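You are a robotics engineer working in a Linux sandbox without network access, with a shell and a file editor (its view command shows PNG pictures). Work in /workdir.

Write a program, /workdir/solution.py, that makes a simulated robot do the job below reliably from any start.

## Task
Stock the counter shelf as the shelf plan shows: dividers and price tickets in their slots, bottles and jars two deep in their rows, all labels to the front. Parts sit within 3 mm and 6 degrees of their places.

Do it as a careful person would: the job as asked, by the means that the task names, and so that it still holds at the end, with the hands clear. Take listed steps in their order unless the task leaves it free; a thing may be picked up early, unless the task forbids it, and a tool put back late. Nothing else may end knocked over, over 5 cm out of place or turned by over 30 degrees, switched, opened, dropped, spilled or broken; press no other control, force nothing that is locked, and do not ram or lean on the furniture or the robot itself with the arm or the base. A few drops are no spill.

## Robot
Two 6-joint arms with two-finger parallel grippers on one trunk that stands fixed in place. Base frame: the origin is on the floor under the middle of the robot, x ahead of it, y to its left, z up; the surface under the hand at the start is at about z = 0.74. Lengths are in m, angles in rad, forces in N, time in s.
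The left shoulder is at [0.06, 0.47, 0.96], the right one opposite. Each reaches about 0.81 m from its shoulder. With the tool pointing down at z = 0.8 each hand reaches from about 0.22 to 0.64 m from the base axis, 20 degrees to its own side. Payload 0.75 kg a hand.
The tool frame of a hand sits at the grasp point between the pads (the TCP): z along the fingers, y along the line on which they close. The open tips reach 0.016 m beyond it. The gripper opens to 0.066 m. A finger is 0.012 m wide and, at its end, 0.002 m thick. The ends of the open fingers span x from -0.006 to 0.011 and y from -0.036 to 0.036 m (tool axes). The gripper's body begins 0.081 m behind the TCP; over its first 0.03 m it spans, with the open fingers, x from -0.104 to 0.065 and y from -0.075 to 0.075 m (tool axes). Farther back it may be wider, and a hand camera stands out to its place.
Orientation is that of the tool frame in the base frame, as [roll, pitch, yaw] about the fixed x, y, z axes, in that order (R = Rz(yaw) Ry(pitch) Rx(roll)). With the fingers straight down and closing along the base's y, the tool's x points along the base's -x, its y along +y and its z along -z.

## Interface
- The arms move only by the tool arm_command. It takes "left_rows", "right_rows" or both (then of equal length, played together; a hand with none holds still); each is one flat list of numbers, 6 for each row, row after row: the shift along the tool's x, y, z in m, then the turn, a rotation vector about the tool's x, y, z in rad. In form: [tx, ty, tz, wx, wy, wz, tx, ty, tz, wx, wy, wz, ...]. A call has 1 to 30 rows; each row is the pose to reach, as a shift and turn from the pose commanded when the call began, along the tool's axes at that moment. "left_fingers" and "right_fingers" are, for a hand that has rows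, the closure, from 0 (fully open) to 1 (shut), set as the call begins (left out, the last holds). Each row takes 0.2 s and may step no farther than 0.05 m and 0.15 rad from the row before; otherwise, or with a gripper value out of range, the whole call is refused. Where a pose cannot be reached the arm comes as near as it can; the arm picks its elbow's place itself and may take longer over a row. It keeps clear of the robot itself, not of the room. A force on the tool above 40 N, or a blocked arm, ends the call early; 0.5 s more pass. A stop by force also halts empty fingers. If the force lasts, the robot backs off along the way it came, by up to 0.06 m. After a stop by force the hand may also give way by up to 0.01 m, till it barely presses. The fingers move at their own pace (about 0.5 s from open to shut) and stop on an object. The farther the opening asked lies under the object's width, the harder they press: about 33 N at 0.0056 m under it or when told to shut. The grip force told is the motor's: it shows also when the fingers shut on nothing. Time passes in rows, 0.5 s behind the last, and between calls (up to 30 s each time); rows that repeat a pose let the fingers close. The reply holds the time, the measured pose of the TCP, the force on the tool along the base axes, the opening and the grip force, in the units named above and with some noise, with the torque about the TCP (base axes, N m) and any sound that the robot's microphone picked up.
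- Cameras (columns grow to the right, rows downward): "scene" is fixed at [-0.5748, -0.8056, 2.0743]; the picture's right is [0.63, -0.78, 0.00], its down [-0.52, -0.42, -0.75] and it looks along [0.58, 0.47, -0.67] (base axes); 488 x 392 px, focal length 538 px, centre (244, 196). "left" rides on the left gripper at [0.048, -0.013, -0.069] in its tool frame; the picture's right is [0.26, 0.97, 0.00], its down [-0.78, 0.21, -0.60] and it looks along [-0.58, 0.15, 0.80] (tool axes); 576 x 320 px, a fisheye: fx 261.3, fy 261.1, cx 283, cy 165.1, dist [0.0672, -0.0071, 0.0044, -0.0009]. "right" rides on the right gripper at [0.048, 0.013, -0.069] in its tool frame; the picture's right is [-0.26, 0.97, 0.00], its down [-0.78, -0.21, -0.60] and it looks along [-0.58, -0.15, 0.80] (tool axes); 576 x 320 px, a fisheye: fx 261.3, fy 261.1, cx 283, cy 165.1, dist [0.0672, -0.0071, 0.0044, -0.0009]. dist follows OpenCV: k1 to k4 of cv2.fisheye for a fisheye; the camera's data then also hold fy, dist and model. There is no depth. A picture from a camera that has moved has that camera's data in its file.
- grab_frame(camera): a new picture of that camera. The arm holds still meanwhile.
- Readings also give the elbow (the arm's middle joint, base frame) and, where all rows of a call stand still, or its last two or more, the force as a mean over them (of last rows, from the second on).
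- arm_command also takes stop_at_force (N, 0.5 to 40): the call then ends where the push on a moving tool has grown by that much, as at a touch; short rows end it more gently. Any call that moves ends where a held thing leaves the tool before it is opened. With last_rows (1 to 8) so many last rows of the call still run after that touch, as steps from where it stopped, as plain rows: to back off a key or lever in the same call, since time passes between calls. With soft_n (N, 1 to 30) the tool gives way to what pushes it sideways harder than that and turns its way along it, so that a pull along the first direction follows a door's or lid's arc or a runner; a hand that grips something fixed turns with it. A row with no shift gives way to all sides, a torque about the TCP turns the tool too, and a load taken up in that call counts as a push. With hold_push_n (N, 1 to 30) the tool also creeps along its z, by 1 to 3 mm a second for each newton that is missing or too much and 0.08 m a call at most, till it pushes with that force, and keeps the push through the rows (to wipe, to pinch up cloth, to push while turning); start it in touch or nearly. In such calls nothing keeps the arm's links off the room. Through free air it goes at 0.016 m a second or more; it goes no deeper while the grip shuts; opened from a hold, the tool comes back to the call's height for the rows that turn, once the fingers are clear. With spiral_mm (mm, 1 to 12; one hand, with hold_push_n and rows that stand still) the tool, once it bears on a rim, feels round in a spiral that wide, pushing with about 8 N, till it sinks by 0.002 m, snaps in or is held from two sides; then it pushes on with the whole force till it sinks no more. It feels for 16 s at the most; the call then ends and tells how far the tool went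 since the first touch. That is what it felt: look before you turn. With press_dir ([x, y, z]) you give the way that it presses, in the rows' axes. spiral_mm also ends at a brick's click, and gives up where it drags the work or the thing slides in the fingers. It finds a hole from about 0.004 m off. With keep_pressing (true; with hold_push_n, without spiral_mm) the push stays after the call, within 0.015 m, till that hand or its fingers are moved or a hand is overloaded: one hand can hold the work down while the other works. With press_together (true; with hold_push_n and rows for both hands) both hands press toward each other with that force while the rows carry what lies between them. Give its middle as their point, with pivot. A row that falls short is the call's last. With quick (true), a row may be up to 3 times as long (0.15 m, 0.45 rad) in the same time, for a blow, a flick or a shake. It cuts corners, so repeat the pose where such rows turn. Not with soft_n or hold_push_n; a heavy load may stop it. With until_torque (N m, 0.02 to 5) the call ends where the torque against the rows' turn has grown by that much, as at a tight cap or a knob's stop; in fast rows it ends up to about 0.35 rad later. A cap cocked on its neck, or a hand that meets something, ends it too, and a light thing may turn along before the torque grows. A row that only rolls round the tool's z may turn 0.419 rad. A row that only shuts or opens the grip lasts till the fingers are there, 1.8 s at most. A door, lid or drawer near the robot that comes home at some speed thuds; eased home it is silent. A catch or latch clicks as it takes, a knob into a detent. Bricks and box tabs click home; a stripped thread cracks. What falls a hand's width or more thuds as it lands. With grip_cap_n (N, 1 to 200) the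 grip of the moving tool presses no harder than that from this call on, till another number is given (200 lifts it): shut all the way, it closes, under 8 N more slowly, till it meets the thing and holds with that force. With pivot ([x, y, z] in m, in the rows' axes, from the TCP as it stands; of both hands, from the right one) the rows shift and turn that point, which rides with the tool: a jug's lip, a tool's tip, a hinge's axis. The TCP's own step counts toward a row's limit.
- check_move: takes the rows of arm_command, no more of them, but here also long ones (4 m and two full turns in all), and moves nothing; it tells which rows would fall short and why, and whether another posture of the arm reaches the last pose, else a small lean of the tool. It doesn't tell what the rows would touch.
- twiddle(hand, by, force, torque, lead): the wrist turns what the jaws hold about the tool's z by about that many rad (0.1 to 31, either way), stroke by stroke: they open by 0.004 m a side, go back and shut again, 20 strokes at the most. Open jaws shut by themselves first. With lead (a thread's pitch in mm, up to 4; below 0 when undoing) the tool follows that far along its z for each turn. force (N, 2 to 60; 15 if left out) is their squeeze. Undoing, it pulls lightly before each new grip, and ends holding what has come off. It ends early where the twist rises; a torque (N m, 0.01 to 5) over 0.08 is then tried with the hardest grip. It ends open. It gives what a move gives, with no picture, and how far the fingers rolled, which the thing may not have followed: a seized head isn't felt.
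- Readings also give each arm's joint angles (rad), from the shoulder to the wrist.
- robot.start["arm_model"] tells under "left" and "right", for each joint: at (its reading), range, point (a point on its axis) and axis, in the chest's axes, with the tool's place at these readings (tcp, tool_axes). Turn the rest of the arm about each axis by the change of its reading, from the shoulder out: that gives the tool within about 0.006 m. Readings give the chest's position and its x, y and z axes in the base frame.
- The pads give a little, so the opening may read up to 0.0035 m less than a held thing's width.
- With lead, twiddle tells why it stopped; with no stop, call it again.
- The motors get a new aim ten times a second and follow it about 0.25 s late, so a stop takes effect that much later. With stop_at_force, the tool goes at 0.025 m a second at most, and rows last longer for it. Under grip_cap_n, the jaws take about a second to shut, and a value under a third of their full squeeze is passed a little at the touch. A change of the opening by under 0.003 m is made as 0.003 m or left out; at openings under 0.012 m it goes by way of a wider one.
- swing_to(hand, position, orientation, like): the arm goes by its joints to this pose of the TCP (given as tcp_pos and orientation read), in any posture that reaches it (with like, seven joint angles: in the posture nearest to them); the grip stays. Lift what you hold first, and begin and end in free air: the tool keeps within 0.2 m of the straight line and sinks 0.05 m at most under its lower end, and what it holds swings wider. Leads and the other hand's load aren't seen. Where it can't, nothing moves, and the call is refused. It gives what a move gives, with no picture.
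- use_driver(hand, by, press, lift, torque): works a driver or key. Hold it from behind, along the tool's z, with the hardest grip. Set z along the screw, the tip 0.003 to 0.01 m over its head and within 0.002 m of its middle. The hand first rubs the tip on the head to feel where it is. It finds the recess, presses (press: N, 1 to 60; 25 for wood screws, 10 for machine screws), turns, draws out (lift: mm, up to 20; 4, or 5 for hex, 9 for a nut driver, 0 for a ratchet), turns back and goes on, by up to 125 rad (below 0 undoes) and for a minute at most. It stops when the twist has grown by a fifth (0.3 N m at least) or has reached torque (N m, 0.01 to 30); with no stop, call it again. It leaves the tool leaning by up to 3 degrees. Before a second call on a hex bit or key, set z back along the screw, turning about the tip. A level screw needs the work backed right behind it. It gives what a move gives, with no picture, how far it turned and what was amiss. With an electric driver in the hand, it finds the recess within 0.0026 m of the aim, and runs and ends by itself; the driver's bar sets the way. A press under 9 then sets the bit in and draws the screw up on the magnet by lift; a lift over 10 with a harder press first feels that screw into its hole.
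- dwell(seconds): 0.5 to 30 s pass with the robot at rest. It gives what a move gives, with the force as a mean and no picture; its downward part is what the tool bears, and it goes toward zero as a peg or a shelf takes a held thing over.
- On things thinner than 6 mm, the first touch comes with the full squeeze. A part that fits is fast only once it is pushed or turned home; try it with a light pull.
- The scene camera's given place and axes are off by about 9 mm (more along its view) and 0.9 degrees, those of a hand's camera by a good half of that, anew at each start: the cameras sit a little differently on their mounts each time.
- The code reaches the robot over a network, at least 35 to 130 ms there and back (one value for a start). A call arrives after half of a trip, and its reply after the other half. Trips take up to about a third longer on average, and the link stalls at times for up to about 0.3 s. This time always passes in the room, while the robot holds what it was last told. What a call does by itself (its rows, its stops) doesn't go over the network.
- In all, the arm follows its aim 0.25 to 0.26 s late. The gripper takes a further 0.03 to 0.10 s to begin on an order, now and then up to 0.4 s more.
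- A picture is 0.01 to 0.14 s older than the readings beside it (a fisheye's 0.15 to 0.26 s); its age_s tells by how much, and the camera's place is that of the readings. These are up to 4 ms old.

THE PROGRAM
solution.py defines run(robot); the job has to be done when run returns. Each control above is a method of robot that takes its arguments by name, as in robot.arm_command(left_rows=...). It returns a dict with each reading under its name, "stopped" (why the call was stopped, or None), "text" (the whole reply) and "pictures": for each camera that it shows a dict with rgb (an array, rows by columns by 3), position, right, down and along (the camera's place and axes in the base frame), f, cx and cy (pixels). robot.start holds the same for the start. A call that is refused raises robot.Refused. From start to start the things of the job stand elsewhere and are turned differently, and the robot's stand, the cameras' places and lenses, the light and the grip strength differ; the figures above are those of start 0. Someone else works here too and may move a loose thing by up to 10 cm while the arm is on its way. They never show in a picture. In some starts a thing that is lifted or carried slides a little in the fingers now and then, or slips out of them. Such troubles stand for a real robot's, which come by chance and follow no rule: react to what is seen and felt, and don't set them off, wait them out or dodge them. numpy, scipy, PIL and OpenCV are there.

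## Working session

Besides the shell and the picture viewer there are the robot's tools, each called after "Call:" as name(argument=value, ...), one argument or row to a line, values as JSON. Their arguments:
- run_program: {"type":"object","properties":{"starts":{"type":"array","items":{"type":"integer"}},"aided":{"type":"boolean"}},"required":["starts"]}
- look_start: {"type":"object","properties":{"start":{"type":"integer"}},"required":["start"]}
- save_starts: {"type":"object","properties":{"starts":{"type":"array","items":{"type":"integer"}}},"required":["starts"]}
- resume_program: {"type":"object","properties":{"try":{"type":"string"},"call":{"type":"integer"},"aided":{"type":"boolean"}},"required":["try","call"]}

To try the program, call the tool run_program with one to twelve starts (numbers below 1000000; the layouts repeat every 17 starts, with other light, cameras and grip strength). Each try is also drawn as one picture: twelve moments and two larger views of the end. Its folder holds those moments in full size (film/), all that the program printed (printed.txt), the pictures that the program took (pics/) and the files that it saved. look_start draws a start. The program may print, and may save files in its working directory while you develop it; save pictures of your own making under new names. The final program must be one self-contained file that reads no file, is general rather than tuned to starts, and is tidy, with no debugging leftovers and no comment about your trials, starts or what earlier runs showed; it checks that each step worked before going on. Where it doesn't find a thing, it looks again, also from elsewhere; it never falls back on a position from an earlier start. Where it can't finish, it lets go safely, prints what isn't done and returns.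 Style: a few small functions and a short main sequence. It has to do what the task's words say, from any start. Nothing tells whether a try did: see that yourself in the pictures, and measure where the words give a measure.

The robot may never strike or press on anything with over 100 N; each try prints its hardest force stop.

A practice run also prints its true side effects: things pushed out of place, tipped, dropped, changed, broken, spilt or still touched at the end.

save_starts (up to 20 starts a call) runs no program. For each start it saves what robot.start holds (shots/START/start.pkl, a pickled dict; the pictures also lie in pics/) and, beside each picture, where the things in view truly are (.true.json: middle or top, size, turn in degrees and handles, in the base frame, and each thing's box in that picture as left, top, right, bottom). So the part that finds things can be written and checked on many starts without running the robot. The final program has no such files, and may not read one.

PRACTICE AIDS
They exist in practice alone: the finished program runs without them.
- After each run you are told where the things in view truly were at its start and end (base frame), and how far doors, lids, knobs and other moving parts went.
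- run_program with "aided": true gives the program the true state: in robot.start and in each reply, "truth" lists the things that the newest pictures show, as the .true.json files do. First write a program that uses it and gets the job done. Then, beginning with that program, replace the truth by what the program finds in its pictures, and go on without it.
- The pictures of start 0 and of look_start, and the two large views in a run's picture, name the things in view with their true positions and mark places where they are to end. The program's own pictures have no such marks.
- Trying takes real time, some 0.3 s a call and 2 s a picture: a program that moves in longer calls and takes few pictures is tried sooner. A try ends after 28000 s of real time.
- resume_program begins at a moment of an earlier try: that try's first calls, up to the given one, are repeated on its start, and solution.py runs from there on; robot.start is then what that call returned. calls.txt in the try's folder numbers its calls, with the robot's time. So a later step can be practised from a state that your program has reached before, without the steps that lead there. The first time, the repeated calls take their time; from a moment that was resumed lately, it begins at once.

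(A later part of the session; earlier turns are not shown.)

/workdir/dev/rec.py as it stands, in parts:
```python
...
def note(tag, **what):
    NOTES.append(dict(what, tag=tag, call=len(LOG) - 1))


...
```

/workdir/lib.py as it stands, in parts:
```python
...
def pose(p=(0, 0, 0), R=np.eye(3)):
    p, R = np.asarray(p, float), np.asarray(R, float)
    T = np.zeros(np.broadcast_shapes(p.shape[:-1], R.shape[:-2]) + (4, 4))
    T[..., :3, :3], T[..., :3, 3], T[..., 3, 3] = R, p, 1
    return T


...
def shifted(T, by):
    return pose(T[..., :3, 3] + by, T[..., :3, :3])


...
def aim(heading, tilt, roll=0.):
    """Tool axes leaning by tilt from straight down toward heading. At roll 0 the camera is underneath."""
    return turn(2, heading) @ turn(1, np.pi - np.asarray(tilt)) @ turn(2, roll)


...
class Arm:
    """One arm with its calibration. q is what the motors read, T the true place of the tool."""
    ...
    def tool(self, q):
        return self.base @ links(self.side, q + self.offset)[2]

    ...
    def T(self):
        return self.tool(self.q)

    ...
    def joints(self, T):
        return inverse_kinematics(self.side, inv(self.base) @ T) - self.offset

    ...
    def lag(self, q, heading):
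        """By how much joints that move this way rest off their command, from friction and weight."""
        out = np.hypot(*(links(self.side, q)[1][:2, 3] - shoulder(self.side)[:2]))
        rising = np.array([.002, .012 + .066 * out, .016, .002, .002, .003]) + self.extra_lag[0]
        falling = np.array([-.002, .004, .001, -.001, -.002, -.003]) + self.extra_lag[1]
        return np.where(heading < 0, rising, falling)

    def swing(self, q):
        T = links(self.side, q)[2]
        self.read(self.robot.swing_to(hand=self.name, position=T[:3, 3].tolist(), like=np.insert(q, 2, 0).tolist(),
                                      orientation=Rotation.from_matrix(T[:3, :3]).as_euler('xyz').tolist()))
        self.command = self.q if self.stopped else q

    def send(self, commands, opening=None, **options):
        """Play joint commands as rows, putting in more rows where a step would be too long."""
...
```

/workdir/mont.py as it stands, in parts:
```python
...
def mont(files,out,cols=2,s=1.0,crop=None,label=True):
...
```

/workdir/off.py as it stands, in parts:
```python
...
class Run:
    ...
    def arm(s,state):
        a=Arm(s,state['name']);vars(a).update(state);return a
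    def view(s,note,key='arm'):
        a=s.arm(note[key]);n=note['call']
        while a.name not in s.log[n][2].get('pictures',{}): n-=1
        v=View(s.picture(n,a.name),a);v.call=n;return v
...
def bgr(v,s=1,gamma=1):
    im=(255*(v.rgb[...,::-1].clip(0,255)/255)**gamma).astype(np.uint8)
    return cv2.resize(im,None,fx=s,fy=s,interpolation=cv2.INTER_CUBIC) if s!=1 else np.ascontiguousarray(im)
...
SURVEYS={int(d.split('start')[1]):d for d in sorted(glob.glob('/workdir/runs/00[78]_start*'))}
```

```bash
cd /workdir && cat src/e_things.py dev/rec.py dev/survey.py off.py build.py mont.py
```

```text
# ---------------------------------------------------------------- the goods

class Thing:
    """One of the goods. T is the pose of the middle of its top; its print faces its own -y."""
    STANDING = (.005, .005, .0007, .01, .004, .1)

    def __init__(self, T, name=None):
        self.T, self.name = T, name

    def __str__(self):
        return ' '.join(filter(None, (self.name, type(self).__name__.lower())))

    def visible_edges(self, view, T, solids):
        camera = inv(T) @ view.T
        edges = self.edges(camera[:3, 3])
        seen = view.sees(view.project(edges[:, :3], camera)) & ~hidden(view.T[:3, 3], apply(T, edges[:, :3]), solids)
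        return edges[seen]

    def search(self, views, twists, solids=()):
        """The pose, among these nudges of the present one, whose edges show most strongly."""
        score = 0
        for view in views:
            edges = self.visible_edges(view, self.T, solids)
            uv, normal = edge_normals(view, edges, inv(self.T) @ view.T)
            J = jacobian(lambda x: (view.project(edges[:, :3], inv(nudge(self.T, x)) @ view.T) * normal).sum(1), np.zeros(6))[1]
            steps, slope = edge_slopes(view, edges, uv, normal, 40)
            slope = np.sqrt(slope.clip(0, 25)) * view.sees(uv[:, None] + steps[:, None] * normal[:, None])
            at = np.rint((twists @ J.T - steps[0]) * 2).astype(int).clip(0, len(steps) - 1)
            score = score + slope[np.arange(len(edges)), at].sum(1)
        return nudge(self.T, twists[np.argmax(score)])

    def track(self, views, solids=(), spread=STANDING, reaches=(4, 3, 2, 2), start=None):
        """Fit the pose to the edges in the views. Gives it, its covariance and the share of edges that agree."""
        x = None if start is None else between(self.T, start)
        for reach in reaches:
            T, found, count = self.T if x is None else nudge(self.T, x), [], 0
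            for view in views:
                edges = self.visible_edges(view, T, solids)
                uv, normal, strength = find_edges(view, edges, inv(T) @ view.T, reach)
                good = (strength > 2.5) & view.sees(uv)
                found.append((view, edges[good, :3], uv[good], normal[good]))
                count += len(edges)
            x, H, r = solve(lambda x: np.concatenate([((view.project(P, inv(nudge(self.T, x)) @ view.T) - uv) * normal).sum(1)
                                                      for view, P, uv, normal in found]) * 3 / reach, spread, x)
        return nudge(self.T, x), inv(H), (abs(r) < 1.8).sum() / max(count, 20)


class Plate(Thing):
    """A flat part: LENGTH along its x, THICK along its y."""

    def solids(self, T=None):
        half = self.LENGTH / 2, self.THICK / 2
        return [block((-half[0], -half[1], -self.HEIGHT), (*half, 0), self.T if T is None else T)]

    def outline(self):
        """Corners (x, 0, z), clockwise as seen from the front."""
        arc = np.linspace(0, np.pi / 2, 4 if self.ROUND else 1)
        right = np.c_[self.LENGTH / 2 - self.ROUND * (1 - np.sin(arc)), 0 * arc, -self.ROUND * (1 - np.cos(arc))]
        right = np.vstack([right, (self.LENGTH / 2, 0, -self.HEIGHT)])
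        return np.vstack([right[::-1] * (-1, 1, 1), right])

    def edges(self, eye):
        corners, out = self.outline(), []
        ahead = np.roll(corners, -1, 0)
        normals = np.cross(unit(ahead - corners), Y)
        facing = ((eye - corners) * normals).sum(1) > 0
        for k, (a, b, normal) in enumerate(zip(corners, ahead, normals)):
            count = int(np.linalg.norm(b - a) / .005) + 1
            for side in (1, -1):
                shift, face_shows = Y * side * self.THICK / 2, side * eye[1] > self.THICK / 2
                if face_shows and facing[k]:
                    out.append(edge(a + shift, b + shift, count, -side * Y, LIGHTER if normal[2] > .7 else (0, 0, 0)))
                elif face_shows or facing[k]:
                    out.append(edge(a + shift, b + shift, count, -normal if face_shows else -side * Y))
            if facing[k] != facing[k - 1]:
                out.append(edge(a - Y * self.THICK / 4, a + Y * self.THICK / 4, 3, -normal - normals[k - 1]))
        return np.vstack(out)

    @classmethod
    def candidates(cls, view, middle, span):
        """Poses, best first, at which the view shows a strip like this part's top edge."""
        size, gap = int(span * 2000), int(cls.THICK * 1000) + 1
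        length = int((cls.LENGTH - cls.ROUND) * 1000)
        grid = lattice(np.arange(size), np.arange(size), [0])[:, [1, 0, 2]] / 1000 + (middle[0] - span, middle[1] - span, cls.STORED)
        uv = view.project(grid).reshape(size, size, 2)
        top, free = sample(cls.shade(view.rgb + 10), uv), sample(view.free, uv)
        found = []
        for yaw in np.arange(-90, 90, 1.5):
            M = cv2.getRotationMatrix2D((size / 2, size / 2), yaw, 1)
            image = cv2.blur(cv2.warpAffine(top, M, (size, size), borderMode=cv2.BORDER_REPLICATE), (5, 3))
            ridge = np.minimum(image - np.roll(image, gap, 0), image - np.roll(image, -gap, 0)).clip(-.05, .15) / .15
            ridge *= cv2.erode(cv2.warpAffine(free, M, (size, size)), np.ones((2 * gap + 1, 1)))
            beyond = cv2.blur(ridge, (14, 1)).clip(0)
            score = cv2.blur(ridge, (length, 1)) - .3 * (np.roll(beyond, length // 2 + 14, 1) + np.roll(beyond, -length // 2 - 14, 1))
            for v, u in np.argwhere((score > .35) & (score == cv2.dilate(score, np.ones((15, 31))))):
                xy = cv2.invertAffineTransform(M) @ (u, v, 1) / 1000 + middle[:2] - span
                found.append((score[v, u], upright(*xy, cls.STORED, np.radians(yaw))))
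        out = []
        for _, T in sorted(found, key=lambda f: -f[0]):
            if all((abs(between(other, T)[:2]) > (.8 * cls.LENGTH, .015)).any() for other in out):
                out.append(T)
        return out


class Divider(Plate):
    LENGTH, THICK, HEIGHT, ROUND, STORED = .124, .004, .064, .014, .810

    @staticmethod
    def shade(rgb):
        return np.log(rgb[..., 2]) - .6 * np.log(rgb[..., 0])


class Ticket(Plate):
    LENGTH, THICK, HEIGHT, ROUND, STORED = .060, .005, .048, 0, .796

    @staticmethod
    def shade(rgb):
        return .6 * np.log(rgb.min(2))


import pickle, traceback, time
np.set_printoptions(precision=4, suppress=True, linewidth=200)
LOG = []
NOTES = []


class Recorder:
    def __init__(self, robot):
        self.robot, self.start, self.Refused = robot, robot.start, robot.Refused
        self.keep('start', {}, robot.start)

    def keep(self, name, args, reply):
        r = dict(reply)
        r['pictures'] = {k: {a: b for a, b in p.items() if a != 'rgb'} for k, p in (reply.get('pictures') or {}).items()}
        LOG.append((name, args, r))

    def __getattr__(self, name):
        def call(**args):
            try:
                reply = getattr(self.robot, name)(**args)
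            except self.robot.Refused as e:
                LOG.append((name, args, {'refused': str(e)}))
                raise
            self.keep(name, dict(args), reply)
            if reply.get('stopped'):
                print('STOP', len(LOG) - 1, reply['stopped'][:90])
            return reply
        return call


def note(tag, **what):
    NOTES.append(dict(what, tag=tag, call=len(LOG) - 1))


def arm_state(a):
    return {k: v for k, v in vars(a).items() if k in ('name', 'base', 'offset', 'mount', 'q', 'opening', 'command', 'heading', 'extra_lag')}


def recorded(main):
    def run(robot):
        try:
            main(Recorder(robot))
        except Exception:
            print(traceback.format_exc()[-900:])
        finally:
            pickle.dump((LOG, NOTES), open('log.pkl', 'wb'))
    return run

@recorded
def run(robot):
    arms = L, R = Arm(robot, 'left'), Arm(robot, 'right')
    for a in arms:
        T = a.T.copy(); T[2, 3] = max(T[2, 3], 1.06)
        a.swing(a.joints(T))
    for a in arms:
        a.swing(a.joints(pose((.24, .47 * a.side, 1.06), aim(0, 0))))
    U = unsurveyed()
    def shot(a, tag, eye, point):
        try:
            a.look_from(eye, point, U); note(tag, arm=arm_state(a))
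        except Trouble as e: print(tag, e)
    calibrate(R); note('cal', arm=arm_state(R))
    shot(R, 'tickets', (-.2, -.03, 1.03), (-.1, -.03, .78))
    shot(R, 'jars', (-.03, -.36, 1.15), (.03, -.36, .82))
    shot(R, 'jars2', (-.2, -.38, 1.02), (.0, -.36, .80))
    shot(R, 'jars3', (.0, -.52, 1.02), (.05, -.36, .80))
    shot(R, 'jars4', (-.08, -.52, .93), (.0, -.37, .79))
    shot(R, 'jars5', (-.19, -.35, .92), (-.02, -.35, .79))
    shot(R, 'jars6', (-.14, -.2, .93), (-.0, -.35, .79))
    shot(R, 'tickets2', (-.26, -.05, .93), (-.1, -.05, .78))
    R.park(U)
    calibrate(L); note('cal', arm=arm_state(L))
    shot(L, 'tickets', (-.2, .03, 1.03), (-.1, .03, .78))
    shot(L, 'rack', (-.05, .32, 1.10), (0, .32, .79))
    shot(L, 'rack2', (-.17, .32, .98), (0, .32, .79))
    shot(L, 'bottles', (.1, .33, 1.2), (.2, .33, .9))
    shot(L, 'bottles2', (-.05, .36, 1.02), (.2, .33, .83))
    shot(L, 'bottles3', (-.06, .33, .92), (.16, .33, .81))
    shot(L, 'bottles4', (.0, .12, .93), (.18, .31, .81))
    shot(L, 'tickets2', (-.26, .05, .93), (-.1, .05, .78))
    L.park(U)
    robot.grab_frame(camera='scene')
"""offline helpers"""
from lib import *
import pickle,glob,json,os
from mont import mont
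np.set_printoptions(precision=4,suppress=True,linewidth=200)
class Run:
    def __init__(s,d):
        s.dir=d if d.startswith('/') else '/workdir/runs/'+d;s.log,s.notes=pickle.load(open(s.dir+'/log.pkl','rb'));s.start=s.log[0][2]
        files=sorted([f for f in glob.glob(s.dir+'/pics/*.png') if not os.path.basename(f).startswith('000')],key=lambda f:int(os.path.basename(f).split('_')[0]))
        calls=[i for i,l in enumerate(s.log) if l[0]=='grab_frame'];s.files=dict(zip(calls[::-1],files[::-1]))
    def picture(s,n,name):
        p=dict(s.log[n][2]['pictures'][name]);p['rgb']=cv2.imread(s.files[n])[...,::-1].copy();return p
    def arm(s,state):
        a=Arm(s,state['name']);vars(a).update(state);return a
    def view(s,note,key='arm'):
        a=s.arm(note[key]);n=note['call']
        while a.name not in s.log[n][2].get('pictures',{}): n-=1
        v=View(s.picture(n,a.name),a);v.call=n;return v
    def tagged(s,tag,name=None): return [n for n in s.notes if n['tag']==tag and (name is None or n['arm']['name']==name)]
def bgr(v,s=1,gamma=1):
    im=(255*(v.rgb[...,::-1].clip(0,255)/255)**gamma).astype(np.uint8)
    return cv2.resize(im,None,fx=s,fy=s,interpolation=cv2.INTER_CUBIC) if s!=1 else np.ascontiguousarray(im)
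def dots(im,uv,s=1,c=(0,255,0),r=1):
    for u in np.reshape(uv,(-1,2)): cv2.circle(im,tuple(np.int32((u+.5)*s).tolist()),r,c,-1)
    return im
def truth(start):
    T={}
    for f in glob.glob(f'/workdir/shots/{start%17}/pics/*.true.json'):
        for t in json.load(open(f))['things']: T[(t['name'],tuple(t['centre']))]=t
    return list(T.values())
def true_base(r):
    l,rr=[r.arm(r.tagged('cal',h)[-1]['arm']).shoulder for h in('left','right')]
    d=l-rr;yaw=np.arctan2(d[1],d[0])-np.pi/2;m=(l+rr)/2
    return upright(m[0],m[1],0,yaw)@pose((-.06,0,0))
def things(r,start,word):
    B=true_base(r);return [(t,B@upright(*t['centre'],np.radians(t['yaw']))) for t in truth(start) if word in t['name']]
def zoom(v,P,f=900,w=500,h=400,gamma=.7):
    "upright pinhole picture toward P; returns image and a projector"
    e=v.T[:3,3];z=unit(np.array(P)-e);x=np.cross(z,Z) if abs(z[2])<.97 else np.cross(z,X)*-1;x=unit(x);R=np.c_[x,np.cross(z,x),z]
    g=np.stack(np.meshgrid((np.arange(w)-w/2)/f,(np.arange(h)-h/2)/f),-1);g=np.concatenate([g,np.ones((h,w,1))],-1)@R.T
    uv=v.project(e+g).astype(np.float32);im=cv2.remap(bgr(v,1,gamma),uv,None,cv2.INTER_CUBIC)
    def pr(Q):
        Q=(np.asarray(Q)-e)@R;return Q[...,:2]/Q[...,2:]*f+(w/2,h/2)
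    return im,pr
SURVEYS={int(d.split('start')[1]):d for d in sorted(glob.glob('/workdir/runs/00[78]_start*'))}
"""build.py [dev files...]: lib.py = src/*; solution.py = src/* (+ dev files)"""
import sys,glob
src=''.join(open(f).read() for f in sorted(glob.glob('/workdir/src/*.py')))
open('/workdir/lib.py','w').write(src)
if sys.argv[1:]==['final']: open('/workdir/solution.py','w').write(src)
elif sys.argv[1:]: open('/workdir/solution.py','w').write(src+'\n'+'\n'.join(open('/workdir/'+f).read() for f in sys.argv[1:]))
import sys,cv2,numpy as np
def mont(files,out,cols=2,s=1.0,crop=None,label=True):
    ims=[]
    for f in files:
        im=cv2.imread(f) if isinstance(f,str) else f
        if crop: im=im[crop[1]:crop[3],crop[0]:crop[2]]
        im=cv2.resize(im,None,fx=s,fy=s,interpolation=cv2.INTER_CUBIC)
        if label and isinstance(f,str): cv2.putText(im,f[-32:],(3,14),0,0.45,(0,255,255),1)
        ims.append(im)
    h=max(i.shape[0] for i in ims);w=max(i.shape[1] for i in ims)
    rows=(len(ims)+cols-1)//cols
    M=np.zeros((rows*h,cols*w,3),np.uint8)
    for k,i in enumerate(ims): M[k//cols*h:k//cols*h+i.shape[0],k%cols*w:k%cols*w+i.shape[1]]=i
    cv2.imwrite(out,M)
if __name__=='__main__':
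    mont(sys.argv[4:],sys.argv[1],int(sys.argv[2]),float(sys.argv[3]))
```

```bash
cd /workdir && export OMP_NUM_THREADS=1 OPENBLAS_NUM_THREADS=1 && rm -f tmp/a.png && python3 build.py && python3 -c "
from off import *
r=Run(SURVEYS[17])
ims=[]
for n in r.notes:
    if n['tag']!='cal':
        im=bgr(r.view(n),1,.8);cv2.putText(im,n['arm']['name'][0]+' '+n['tag'],(3,14),0,.5,(0,255,255),1);ims.append(im)
mont(ims,'tmp/a.png',3)
" && cat tmp/t3.py tmp/feas.py tmp/feas2.py tmp/fake.py
```

```text
import sys;sys.path.insert(0,'/workdir')
from off import *
import time
np.set_printoptions(precision=1)
ims=[]
for s in(19,20,28):
    r=Run(f'007_start{s}');B=true_base(r)
    for cls,tags,word,mid in((Divider,('rack','rack2','bottles'),'divider',(0,.32)),(Ticket,('tickets',),'ticket',(-.1,0))):
        th=things(r,s,word);views=[r.view(n) for t in tags for n in r.tagged(t)]
        for v in views:
            t0=time.time();C=cls.candidates(v,np.array(mid),.22);out=[];im=bgr(v,2)
            for T in C[:8]:
                p=cls(T);others=[x for o in C[:4] if o is not T for x in cls(o).solids()]+[block((-.5,-.8,.7),(.5,.8,.760))]
                T2,cov,share=p.track([v],others);e=min((between(t,T2@upright(0,0,0,k)) for _,t in th for k in(0,np.pi)),key=lambda e:np.linalg.norm(e[:2])+abs(e[5])*.01)
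                out.append('(%.1f %.1f %.1f|%.2f)'%(e[0]*1e3,e[1]*1e3,np.degrees(e[5]),share) if np.linalg.norm(e[:2])<.02 else 'FALSE %.2f'%share)
                dots(im,v.project(apply(T2,p.visible_edges(v,T2,others)[:,:3])),2)
            print(s,word,v.call,' '.join(out),'%.1fs'%(time.time()-t0))
            c=np.int32(v.project(np.mean([t[:3,3] for _,t in th],0))*2);x0=np.clip(c[0]-300,0,552);y0=np.clip(c[1]-200,0,240)
            if v is views[1]: ims.append(im[y0:y0+400,x0:x0+600])
mont(ims[::2]+ims[1::2],'/workdir/tmp/a.png',3,1)
import sys;sys.path.insert(0,'/workdir')
from off import *
rad=np.radians
BL=[block((-.5,-.9,.7),(.6,.9,.765))]+SHELF
def plate_grasps(cls,shifts,depth=.014):
    P=lattice((0,180),np.arange(0,81,5),(0,180),shifts);R=aim(*rad(P[:,:3]).T)
    return P,pose(np.c_[P[:,3]*np.cos(rad(P[:,0])),0*P[:,0],0*P[:,0]-depth]-R@(.004,0,.012),R)
def ok(a,T,op,solids,lift=.03):
    q=a.joints(T);c=np.minimum(comfort(q),comfort(a.joints(shifted(T,Z*lift))));out=c>0
    out[out]=a.clearance(q[out],op,solids)>.003;return out
def rng(P,m):
    s=''
    for roll,n in((0,'A'),(180,'B')):
        t=P[m&(P[:,2]==roll),1];s+=n+('%d-%d'%(t.min(),t.max()) if len(t) else '-')
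    return s
for s,d in sorted(SURVEYS.items()):
    r=Run(d);A={h:r.arm(r.tagged('cal',h)[0]['arm']) for h in('left','right')};print(s%17,(inv(true_base(r))[:2,3]*1e3).round())
    D=[Divider(shifted(T,Z*.032)) for t,T in things(r,s,'divider')];TK={t['name'].split()[0]:Ticket(shifted(T,Z*.024)) for t,T in things(r,s,'ticket')}
    P,G=plate_grasps(Divider,[0]);SL=[Divider(upright(.09,y,.826)) for y in DIVIDER_SLOTS];o='  D'
    for k in(0,3): m=ok(A['left'],D[k].T@G,.02,BL+[x for e in D if e is not D[k] for x in e.solids()]);o+=' pick '+rng(P,m&(P[:,0]==0))
    for e in SL: o+=' | '+' '.join(h[0]+rng(P,ok(A[h],e.T@G,.02,BL+[x for f in SL if f is not e for x in f.solids()])) for h in A)
    print(o.replace('A-B-','-'));P,G=plate_grasps(Ticket,[0],.012);ST={k:Ticket(upright(.01,y,.82,-np.pi/2)) for k,y in TICKET_SLOTS.items()};o='  T'
    for k in ST:
        o+=' | '+k[:3]
        for h in A:
            m1=ok(A[h],TK[k].T@G,.016,BL+[x for j in TK if j!=k for x in TK[j].solids()]);m2=ok(A[h],ST[k].T@G,.012,BL+[x for j in ST if j!=k for x in ST[j].solids()]+[x for e in SL for x in e.solids()])
            o+=' '+h[0]+rng(P,m1&m2)
    print(o.replace('A-B-','-'))
exec(open('/workdir/tmp/feas.py').read().split('for s,d in')[0].replace('lift=.03','lift=.018'))
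def best(P,m):
    if not m.any(): return '-'
    o=''
    for sh in sorted(set(P[:,3]),reverse=True):
        if sh<=0 and (m&(P[:,3]==sh)).any():
            o+='%d:'%(sh*1e3)+rng(P,m&(P[:,3]==sh)).replace('B-','').replace('A-','')+' '
    return o
for s,d in sorted(SURVEYS.items()):
    if s%17 not in(2,4,10,11,7,0): continue
    r=Run(d);A={h:r.arm(r.tagged('cal',h)[0]['arm']) for h in('left','right')};print(s%17,(inv(true_base(r))[:2,3]*1e3).round())
    TK={t['name'].split()[0]:Ticket(shifted(T,Z*.024)) for t,T in things(r,s,'ticket')}
    P,G=plate_grasps(Divider,[0,-.02,-.04]);SL=[Divider(upright(.09,y,.826)) for y in DIVIDER_SLOTS]
    for e in SL[:3]:
        o={h:best(P,ok(A[h],e.T@G,.02,BL+[x for f in SL if f is not e for x in f.solids()])) for h in A}
        if not any('0:A0' in x[:4] or '0:A1' in x[:4] or '0:A2' in x[:4] for x in o.values()): print('  D',e.T[1,3],o)
    P,G=plate_grasps(Ticket,[0,-.01,-.02],.012);ST={k:Ticket(upright(.01,y,.82,-np.pi/2)) for k,y in TICKET_SLOTS.items()}
    DV=[x for e in SL for x in(block((-.056,-.002,-.064),(.056,.002,0),e.T),block((-.062,-.002,-.064),(.062,.002,-.008),e.T))]
    for k in ('herb','cheese','coriander'):
        if s%17<10 and k!='coriander': continue
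        print('  ',k,'pick',{h[0]:best(P,ok(A[h],TK[k].T@G,.016,BL+[x for j in TK if j!=k for x in TK[j].solids()])) for h in A},'place',{h[0]:best(P,ok(A[h],ST[k].T@G,.012,BL+DV)) for h in A})
import sys;sys.path.insert(0,'/workdir')
from off import *
import lib,time
class Fake:
    Refused=ValueError
    def __init__(s):
        s.start=pickle.load(open('/workdir/shots/0/start.pkl','rb'));s.n=0
rb=Fake()
def send(self,commands,opening=None,**o): rb.n+=len(commands);self.q=self.command=commands[-1]+self.lag(commands[-1],self.heading)
Arm.send=send;Arm.look=lambda s:s.T@s.mount
for Lx in [(.43,-.12),(.435,.08),(.535,.03),(.46,-.155),(.41,-.05)]:
    U=unsurveyed();rb.n=0;t=time.time()
    for h,shots in(('right',[((-.2,-.03,1.03),(-.1,-.03,.78)),((-.03,-.36,1.15),(.03,-.36,.82)),((-.2,-.38,1.02),(0,-.36,.8)),((0,-.52,1.02),(.05,-.36,.8))]),('left',[((-.2,.03,1.03),(-.1,.03,.78)),((-.05,.32,1.1),(0,.32,.79)),((-.17,.32,.98),(0,.32,.79)),((.1,.33,1.2),(.2,.33,.9)),((-.05,.36,1.02),(.2,.33,.83))])):
        a=Arm(rb,h);a.base=upright(-Lx[0],-Lx[1],0)
        for e,p in shots:
            try: T=a.look_from(e,p,U);print(int(np.linalg.norm(T[:3,3]-e)*1e3),a.q[3:].round(1),end=' ')
            except Trouble as x: print(x,end=' ')
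        a.park(U)
    print(rb.n,time.time()-t)
```

View /workdir/tmp/a.png

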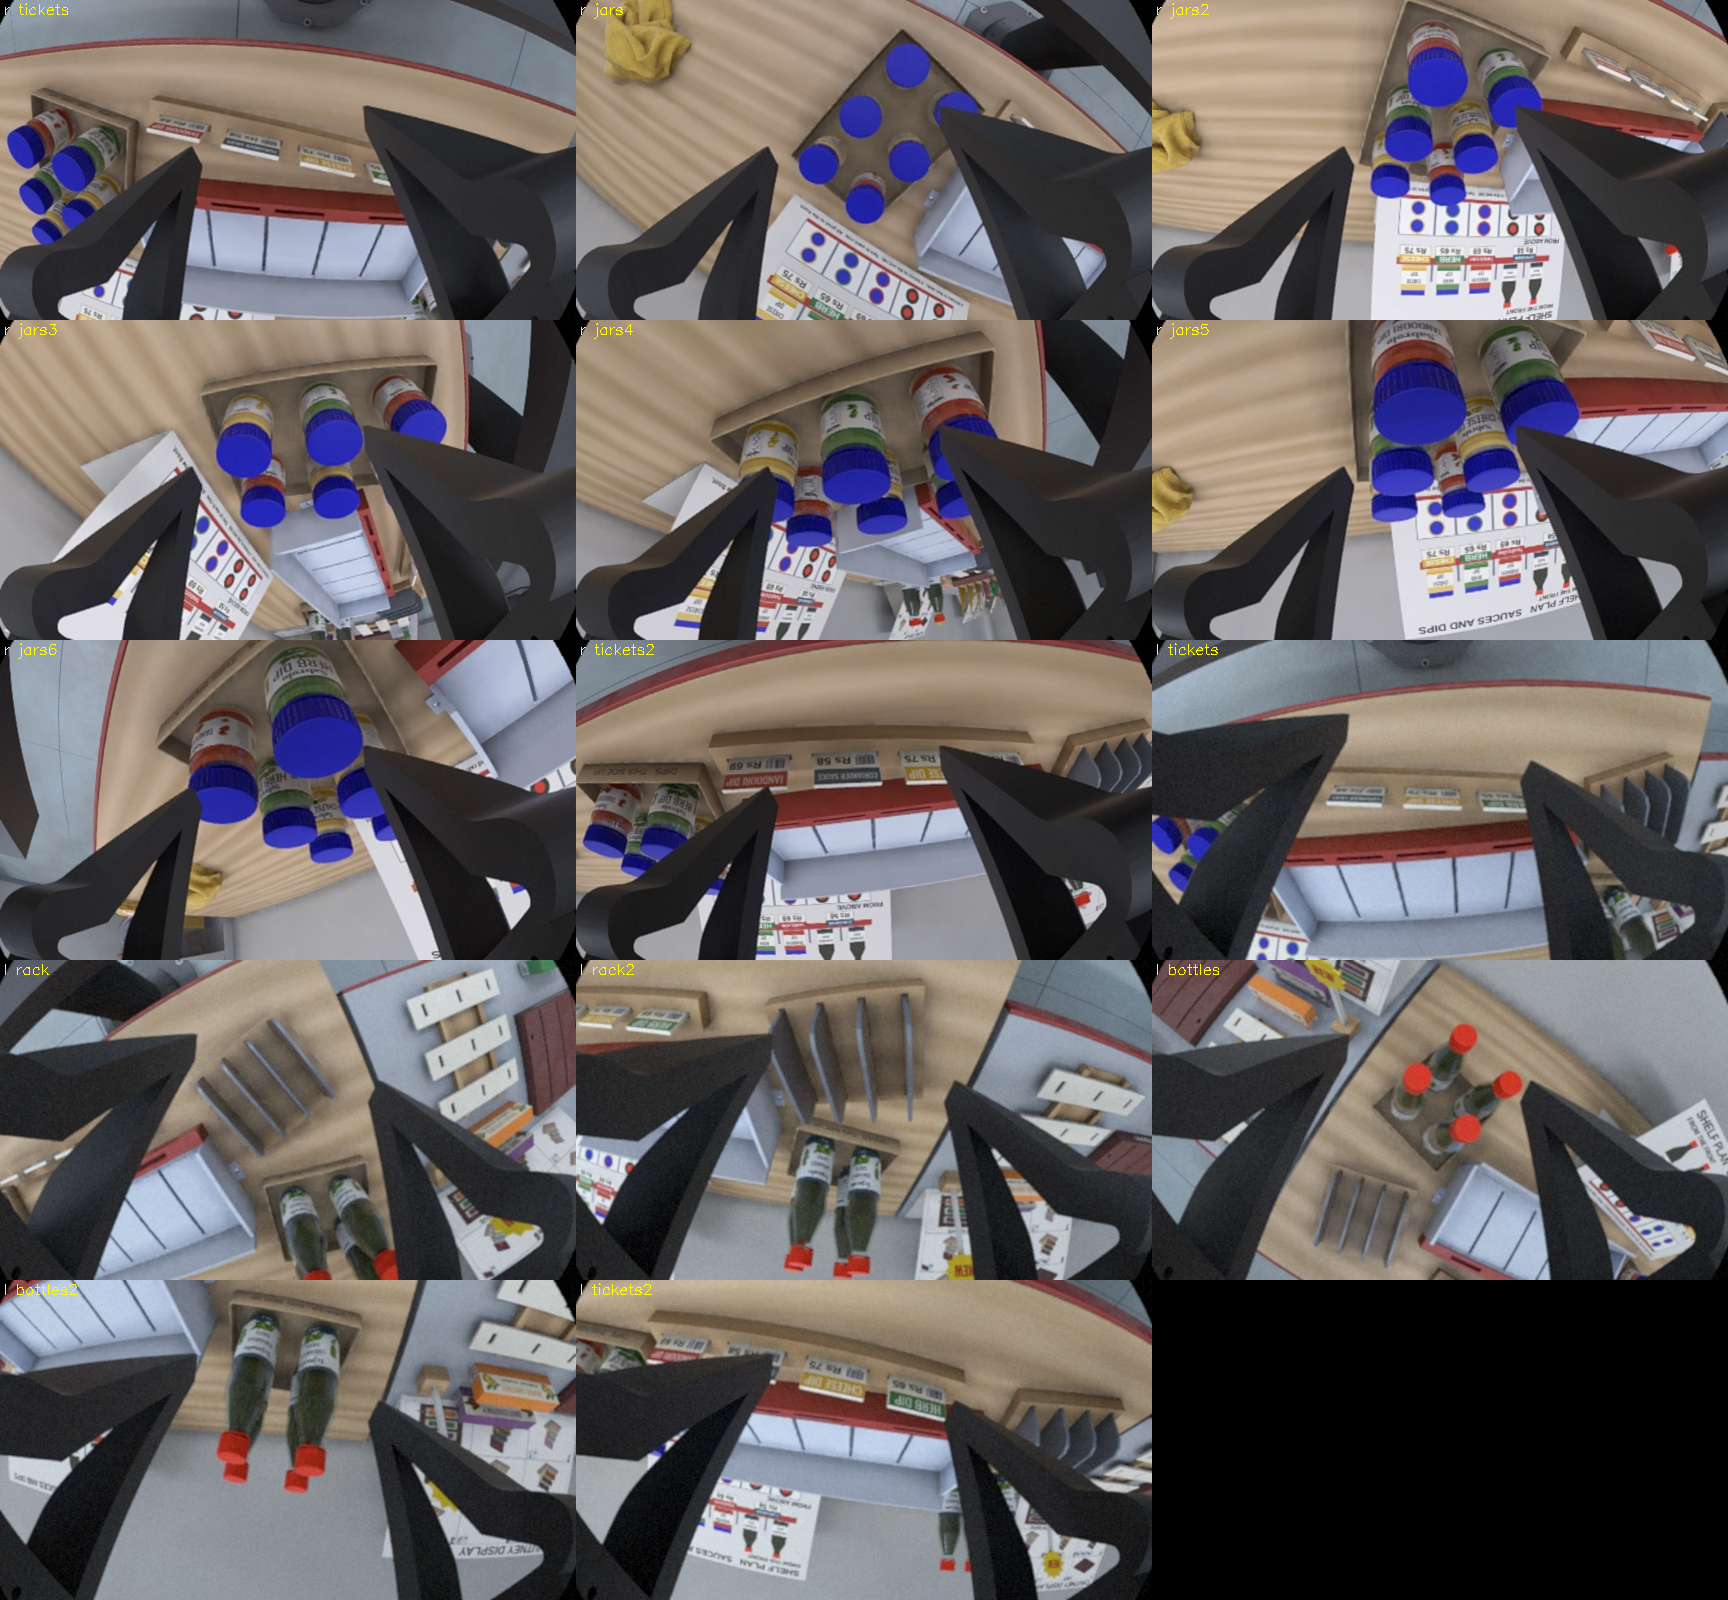

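View /workdir/start0/pics/000_scene.png

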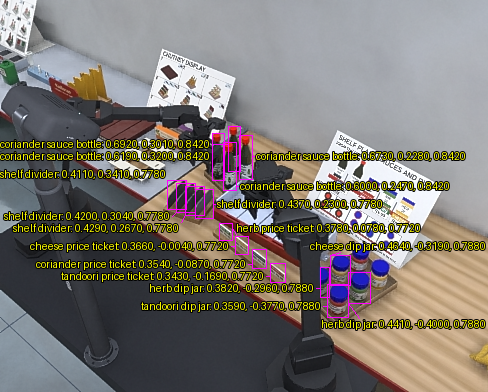

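```bash
cd /workdir && export OMP_NUM_THREADS=1 OPENBLAS_NUM_THREADS=1 && cat > tmp/t4.py <<'E'
import sys;sys.path.insert(0,'/workdir')
from off import *
np.set_printoptions(precision=1)
for s,d in sorted(SURVEYS.items()):
    r=Run(d)
    for h in('left','right'):
        E=[];P=[]
        for n in r.notes:
            if n['arm']['name']!=h: continue
            a=r.arm(n['arm']);want=a.command+a.lag(a.command,a.heading)
            E.append(np.r_[(a.q-want)*1e3,a.heading]);P.append(np.linalg.norm(a.T[:3,3]-a.tool(want)[:3,3])*1e3)
        E=np.array(E)
        if s<22: print(s,h[0],' | '.join(' '.join('%.0f%s'%(e[j],'^' if e[6+j]<0 else 'v') for e in E[:7]) for j in range(6)))
        print(s,h[0],np.round(P,1))
E
python3 tmp/t4.py; cat ex3.py; cat runs/008_start17/calls.txt | head -20; python3 -c "
from off import *
r=Run(SURVEYS[17]);print(r.log[12][2]['text'])"
```

```text
17 l 1v 0v -0^ -1v 1^ 1^ -3v | -1^ 3v -2^ -9^ 1v -1^ -12v | -5v -5^ -7v -3v -4^ -1v 8v | -2v 1^ 0^ 4^ 2^ 0v 12^ | 10^ -4v -2v 12^ 1v 5^ 2^ | -1v 3v -1^ -3v -0^ 3v -8v
17 l [1.5 1.8 2.9 3.4 1.1 0.7 3.7]
17 r 1v -2v -0^ -4^ 0^ -1^ -6v | -1^ -4v -3^ -0^ -1v -3^ -10v | -3v 5^ 2^ -7v -3^ 2v -5v | -1v -1^ -2^ 1v -5v -4v 31^ | 4^ -6v -6v 5^ 1v -7^ 5^ | 3v -3v 2^ -9v 3^ -6^ -37v
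17 r [1.4 1.2 0.9 2.5 1.5 1.7 3.2 2.3 1.9]
18 l -0v 2v -3^ 0v 0^ -0^ 7v | -2^ -5v 1^ 1^ -1v -0^ -3v | 2v 8^ -4v 0v 1^ -3v -1v | -1v -2^ 5^ 1^ -2^ 2v 5^ | -1^ -8v -4v -1^ -0v 5^ 2^ | -2v -2v -5^ 2v -0^ -6v 5v
18 l [0.5 0.8 1.7 0.4 0.4 0.9 3.7]
18 r -0v -2v 0^ -3v -5^ 1^ 4v | 1^ -3v -3^ -4^ 1v -7^ -1v | 1v 3^ 7v -2v -9^ -1v -1v | 6v 2^ 4^ 1v -4v -5v -11^ | 1^ -4v -7v 8^ 3v -0^ -0^ | -7v -7v 5^ -5v -5^ -0^ 8v
18 r [1.1 0.9 1.4 1.8 4.2 2.2 1.5 3.2 3.9]
19 l -4v -1v 2^ 3^ -0^ 1^ | 2^ 11v 1^ 3^ 3v 2^ | -3v -17^ -1v -5v -5^ -2v | 3^ 7^ -1v -6v 10^ -0v | 7^ 3v 1^ 6^ 0v 4^ | -8v -5^ 3v 7v -3^ 1v
19 l [1.6 2.6 0.8 0.8 1.8 0.5]
19 r -1^ -2v 3^ 4^ -1^ | -2^ -4v -5^ -6^ 1v | -2v 1^ -2^ 1v -8^ | -7v -1^ -1^ -4v -3^ | 4^ -7v -1v 3^ 0v | 3v 3v 0^ 3v -4^
19 r [1.5 1.9 2.4 1.3 3. ]
20 l 6v -0v 3^ 0^ 3v -3^ | 1^ -2v -8^ -2^ 1v -3^ | -5v 0^ -6^ -7v -3^ -1v | -6v -2^ -1^ -5v 7^ 0v | 4^ -2v -5v 9^ 3v 3^ | 6v -2v 3^ 7v 1^ -4v
20 l [1.7 1.  4.5 2.3 2.3 1.7]
20 r 3v -0v 2^ -5v -4^ | 1^ 2v -13^ 1^ -2v | -2v 3^ 17v -6v -4v | -5v -1v 3^ 0^ -8v | 6^ -6v -10v 4^ 2v | 8v -2v 6^ -2v 4v
20 r [0.8 2.2 2.4 2.2 1.7]
21 l -1v 1v 2^ -2^ 0^ -0^ 5v | 6^ 10v 5^ 1v 4v 4^ -4v | -5v -15^ -0v -4v -5^ -1v 15v | -1v 8^ -3v 5^ 0^ 2v -3^ | 5^ 7v -2v 2^ 1v 3^ -4^ | -5v -2^ 8v -9v -0^ -3v 13v
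21 l [1.8 3.1 2.3 1.1 1.2 1.9 4.1]
21 r -5^ 0v 1^ -3^ -2^ 1^ -4v | -0^ -8v -4v 1^ -9v -2^ -4^ | -1v 4^ 3^ -8v 7^ -5v -0v | -1v -4^ 2^ -1v -3^ -5v 3v | 7^ -5v -4v 7^ -7v 1^ 6^ | -10v -0v -3^ -6v -2^ 3^ -12v
21 r [1.8 2.2 0.7 2.5 2.3 1.9 1.  1.9 2.2]
22 l [1.7 2.3 2.5 2.3 2.6 1.4 6. ]
22 r [2.1 2.7 1.7 2.6 1.9 1.6 3.9 2.4 1.8]
24 l [1.3 3.1 1.1 0.8 2.3 1.7 3. ]
24 r [1.9 1.7 6.7 1.3 3.  0.9 2.5 1.7 3.3]
26 l [1.4 1.7 6.1 1.6 1.3 1.5 4.4]
26 r [1.8 0.4 2.2 1.6 0.5 2.3 2.4 0.3 2.2]
27 l [1.2 1.9 2.9 1.  1.  1.3 1.5]
27 r [1.2 2.4 1.5 1.5 1.1 2.1 2.7 1.8 2.6]
28 l [2.1 2.9 1.1 2.3 0.3 1.6]
28 r [1.3 3.6 2.9 1.6 1.2]
30 l [2.5 0.6 1.6 2.4 1.2 0.6 0.6]
30 r [1.1 1.7 1.6 3.8 1.  1.3 1.4 3.  1.6]
31 l [1.4 1.4 4.1 3.3 0.9 1.5 1.6]
31 r [1.6 1.7 1.9 2.4 1.5 1.8 2.1 3.2 1.5]
33 l [1.  0.5 2.1 2.2 0.6 0.3 2.5]
33 r [2.  1.9 1.8 1.9 1.9 2.7 3.6 1.8 1.2]
def run(robot):
    log=[];arms={h:Arm(robot,h,log) for h in SIDE};L,R=arms.values()
    park={h:pose(aim(0,0),[.25,.42*SIDE[h],1.05]) for h in SIDE}
    try:
        for h,A in arms.items():
            A.go(pose(A.cmd[:3,:3],[*A.cmd[:2,3],1.06]));A.go(park[h])
        if abs(robot.start['left_tcp_pos'][0]-.4004)<.002:
            L.go(pose(aim(0,0),[.33,.10,1.05]))
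            R.go(pose(aim(0,0),[.33,-.2,1.08]));R.go(pose(aim(80,58),[.33,-.09,1.12]),hold=2);R.shot('grip')
            for roll in(30,60,90,120,180):
                L.go(pose(aim(0,0,roll),[.33,.10,1.05]),hold=2);log.append(dict(kind='other',T=L.T,q=L.q));R.shot('grip')
            return
        T=pose(aim(0,45,180),[.50,.05,.95]);q0=best_ik('left',T,L.q);swing(L,pose(T[:3,:3],[.45,.1,1.02]),q0);swing(L,T,q0)
        for j,st in enumerate([.002,.008,.005,.004,.004,.004]):
            for k in [*range(1,6),*range(5,-10,-1),*range(-9,1)]:
                q=q0.copy();q[j]+=k*st;L.go(fk('left',q),hold=0);log[-1].update(j=j,qc=q,time=L.r['time'])
            for _ in range(2):
                r=robot.dwell(seconds=3);L.read(r);log.append(dict(kind='dwell',j=j,qc=q,q=L.q,T=L.T,time=r['time'],force=L.force))
    finally:
        pickle.dump(log,open('log.pkl','wb'))
1 0.8 s swing_to
2 1.6 s swing_to
3 3.4 s swing_to
4 5.1 s swing_to
5 7.4 s swing_to
6 8.2 s arm_command
7 8.3 s grab_frame
8 15.3 s arm_command
9 19.9 s arm_command
10 20.0 s grab_frame
11 26.6 s arm_command
12 31.7 s arm_command
13 31.8 s grab_frame
14 34.4 s arm_command
15 34.4 s grab_frame
16 36.6 s arm_command
17 36.7 s grab_frame
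18 39.5 s arm_command
19 39.5 s grab_frame
20 46.1 s arm_command
time: 31.7
left_tcp_pos: [0.24, 0.4695, 1.0566]
left_orientation: [3.138, -0.016, -3.142]
left_force: [1.3, -0.4, 0.3]
left_mean force: [1.02, 0.13, 0.18]
left_ft_torque: [0.0, 0.03, 0.02]
left_opening: 0.0659
left_finger_force: 0.1
left_joint angles: [0.007, -0.586, 0.0, 2.112, -0.003, 1.632, 0.005]
left_elbow: [-0.0561, 0.471, 1.243]
right_tcp_pos: [0.313, -0.1541, 0.9554]
right_orientation: [-3.122, -1.049, 0.33]
right_force: [0.8, 0.5, 2.2]
right_mean force: [-0.04, 1.08, 2.04]
right_ft_torque: [-0.05, -0.04, -0.12]
right_opening: 0.0659
right_finger_force: 0.0
right_joint angles: [1.232, -0.019, 0.0, 2.349, -1.6, 0.733, -0.979]
right_elbow: [0.078, -0.419, 1.2612]
right joints allow a turn about the tool's z of: [4.014, -2.094]
chest position: [-0.0001, 0.0001, 0.9599]
chest axes: [[1.0, 0.0, 0.0], [0.0, 1.0, 0.0], [0.0, 0.0, 1.0]]
```

```bash
cd /workdir && cat > dev/settle1.py <<'E'

@recorded
def run(robot):
    arms = L, R = Arm(robot, 'left'), Arm(robot, 'right')
    for a in arms:
        T = a.T.copy(); T[2, 3] = max(T[2, 3], 1.06)
        a.swing(a.joints(T))
    for a in arms:
        a.swing(a.joints(pose((.24, .47 * a.side, 1.06), aim(0, 0))))
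    rng = np.random.default_rng(1)
    for T in (pose((.48, .08, .95), aim(0, .6, np.pi)), pose((.40, .10, .95), aim(-.5, .2, 0))):
        q0 = L.joints(T); L.swing(L.joints(shifted(T, Z * .08))); L.swing(q0)
        s = np.array([1, 1, 1, 1, 1, 1.])
        for name, prof in dict(quick=[25, 25, 0, 0], quick0=[25, 0], slow=[25, 25, 18, 12, 8, 5, 2, 0, 0], big=[45, 45, 0, 0], dither=[30, -24, 18, -14, 10, -7, 4, 0]).items():
            for k in range(8):
                q = q0 + rng.uniform(-.008, .008, 6)
                back = np.array([.5, 2, 1.6, 1, 1, 1]) * .001
                L.send([q - back * p for p in prof])
                note(name, q=L.q, c=q, p=tuple(T[:3, 3]))
E
python3 build.py dev/rec.py dev/settle1.py
```

```text
(no output)
```

Call:
run_program(
  starts=[0,2],
)

```text
start 0: the program ran to its end; ended at 196 s after 88 calls; force stops 0; side effects: none; picture: runs/009_start0/film.png
truly, at the start (base frame, m): shelf divider middle [0.411, 0.341, 0.778], turned 13.0 degrees; shelf divider middle [0.42, 0.304, 0.778], turned 13.0 degrees; shelf divider middle [0.429, 0.267, 0.778], turned 13.0 degrees; shelf divider middle [0.437, 0.23, 0.778], turned 13.0 degrees; herb price ticket middle [0.378, 0.078, 0.772], turned -98.0 degrees; cheese price ticket middle [0.366, -0.004, 0.772], turned -98.0 degrees; coriander price ticket middle [0.354, -0.087, 0.772], turned -98.0 degrees; tandoori price ticket middle [0.343, -0.169, 0.772], turned -98.0 degrees; coriander sauce bottle middle [0.619, 0.32, 0.842], turned -69.0 degrees; coriander sauce bottle middle [0.6, 0.247, 0.842], turned -114.0 degrees; coriander sauce bottle middle [0.692, 0.301, 0.842], turned -154.0 degrees; coriander sauce bottle middle [0.673, 0.228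, 0.842], turned -84.0 degrees; herb dip jar middle [0.382, -0.296, 0.788], turned -136.0 degrees; tandoori dip jar middle [0.359, -0.377, 0.788], turned -91.0 degrees; cheese dip jar middle [0.464, -0.319, 0.788], turned -66.0 degrees; herb dip jar middle [0.441, -0.4, 0.788], turned -101.0 degrees
truly, at the end (base frame, m): shelf divider middle [0.411, 0.341, 0.778], turned 13.0 degrees; shelf divider middle [0.42, 0.304, 0.778], turned 13.0 degrees; shelf divider middle [0.429, 0.267, 0.778], turned 13.0 degrees; shelf divider middle [0.437, 0.23, 0.778], turned 13.0 degrees; herb price ticket middle [0.378, 0.078, 0.772], turned -98.0 degrees; cheese price ticket middle [0.366, -0.004, 0.772], turned -98.0 degrees; coriander price ticket middle [0.354, -0.087, 0.772], turned -98.0 degrees; tandoori price ticket middle [0.343, -0.169, 0.772], turned -98.0 degrees; coriander sauce bottle middle [0.619, 0.32, 0.842], turned -69.0 degrees; coriander sauce bottle middle [0.6, 0.247, 0.842], turned -114.0 degrees; coriander sauce bottle middle [0.692, 0.301, 0.842], turned -154.0 degrees; coriander sauce bottle middle [0.673, 0.228, 0.842], turned -84.0 degrees; herb dip jar middle [0.382, -0.296, 0.788], turned -136.0 degrees; tandoori dip jar middle [0.359, -0.377, 0.788], turned -91.0 degrees; cheese dip jar middle [0.464, -0.319, 0.788], turned -66.0 degrees; herb dip jar middle [0.441, -0.4, 0.788], turned -101.0 degrees

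start 2: the program ran to its end; ended at 197 s after 88 calls; force stops 0; side effects: none; picture: runs/009_start2/film.png
truly, at the start (base frame, m): shelf divider middle [0.362, 0.271, 0.778], turned -6.0 degrees; shelf divider middle [0.358, 0.233, 0.778], turned -6.0 degrees; shelf divider middle [0.354, 0.195, 0.778], turned -6.0 degrees; shelf divider middle [0.35, 0.158, 0.778], turned -6.0 degrees; herb price ticket middle [0.359, -0.047, 0.772], turned -90.0 degrees; cheese price ticket middle [0.359, -0.13, 0.772], turned -90.0 degrees; coriander price ticket middle [0.358, -0.213, 0.772], turned -90.0 degrees; tandoori price ticket middle [0.358, -0.296, 0.772], turned -90.0 degrees; coriander sauce bottle middle [0.614, 0.132, 0.842], turned -22.0 degrees; coriander sauce bottle middle [0.656, 0.068, 0.842], turned -67.0 degrees; coriander sauce bottle middle [0.678, 0.173, 0.842], turned -107.0 degrees; coriander sauce bottle middle [0.72, 0.11, 0.842], turned -37.0 degrees; herb dip jar middle [0.405, -0.483, 0.788], turned -104.0 degrees; tandoori dip jar middle [0.427, -0.563, 0.788], turned -59.0 degrees; cheese dip jar middle [0.487, -0.46, 0.788], turned -34.0 degrees; herb dip jar middle [0.509, -0.541, 0.788], turned -69.0 degrees
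truly, at the end (base frame, m): shelf divider middle [0.362, 0.271, 0.778], turned -6.0 degrees; shelf divider middle [0.358, 0.233, 0.778], turned -6.0 degrees; shelf divider middle [0.354, 0.195, 0.778], turned -6.0 degrees; shelf divider middle [0.35, 0.158, 0.778], turned -6.0 degrees; herb price ticket middle [0.359, -0.047, 0.772], turned -90.0 degrees; cheese price ticket middle [0.359, -0.13, 0.772], turned -90.0 degrees; coriander price ticket middle [0.358, -0.213, 0.772], turned -90.0 degrees; tandoori price ticket middle [0.358, -0.296, 0.772], turned -90.0 degrees; coriander sauce bottle middle [0.614, 0.132, 0.842], turned -22.0 degrees; coriander sauce bottle middle [0.656, 0.068, 0.842], turned -67.0 degrees; coriander sauce bottle middle [0.678, 0.173, 0.842], turned -107.0 degrees; coriander sauce bottle middle [0.72, 0.11, 0.842], turned -37.0 degrees; herb dip jar middle [0.405, -0.483, 0.788], turned -104.0 degrees; tandoori dip jar middle [0.427, -0.563, 0.788], turned -59.0 degrees; cheese dip jar middle [0.487, -0.46, 0.788], turned -34.0 degrees; herb dip jar middle [0.509, -0.541, 0.788], turned -69.0 degrees
```

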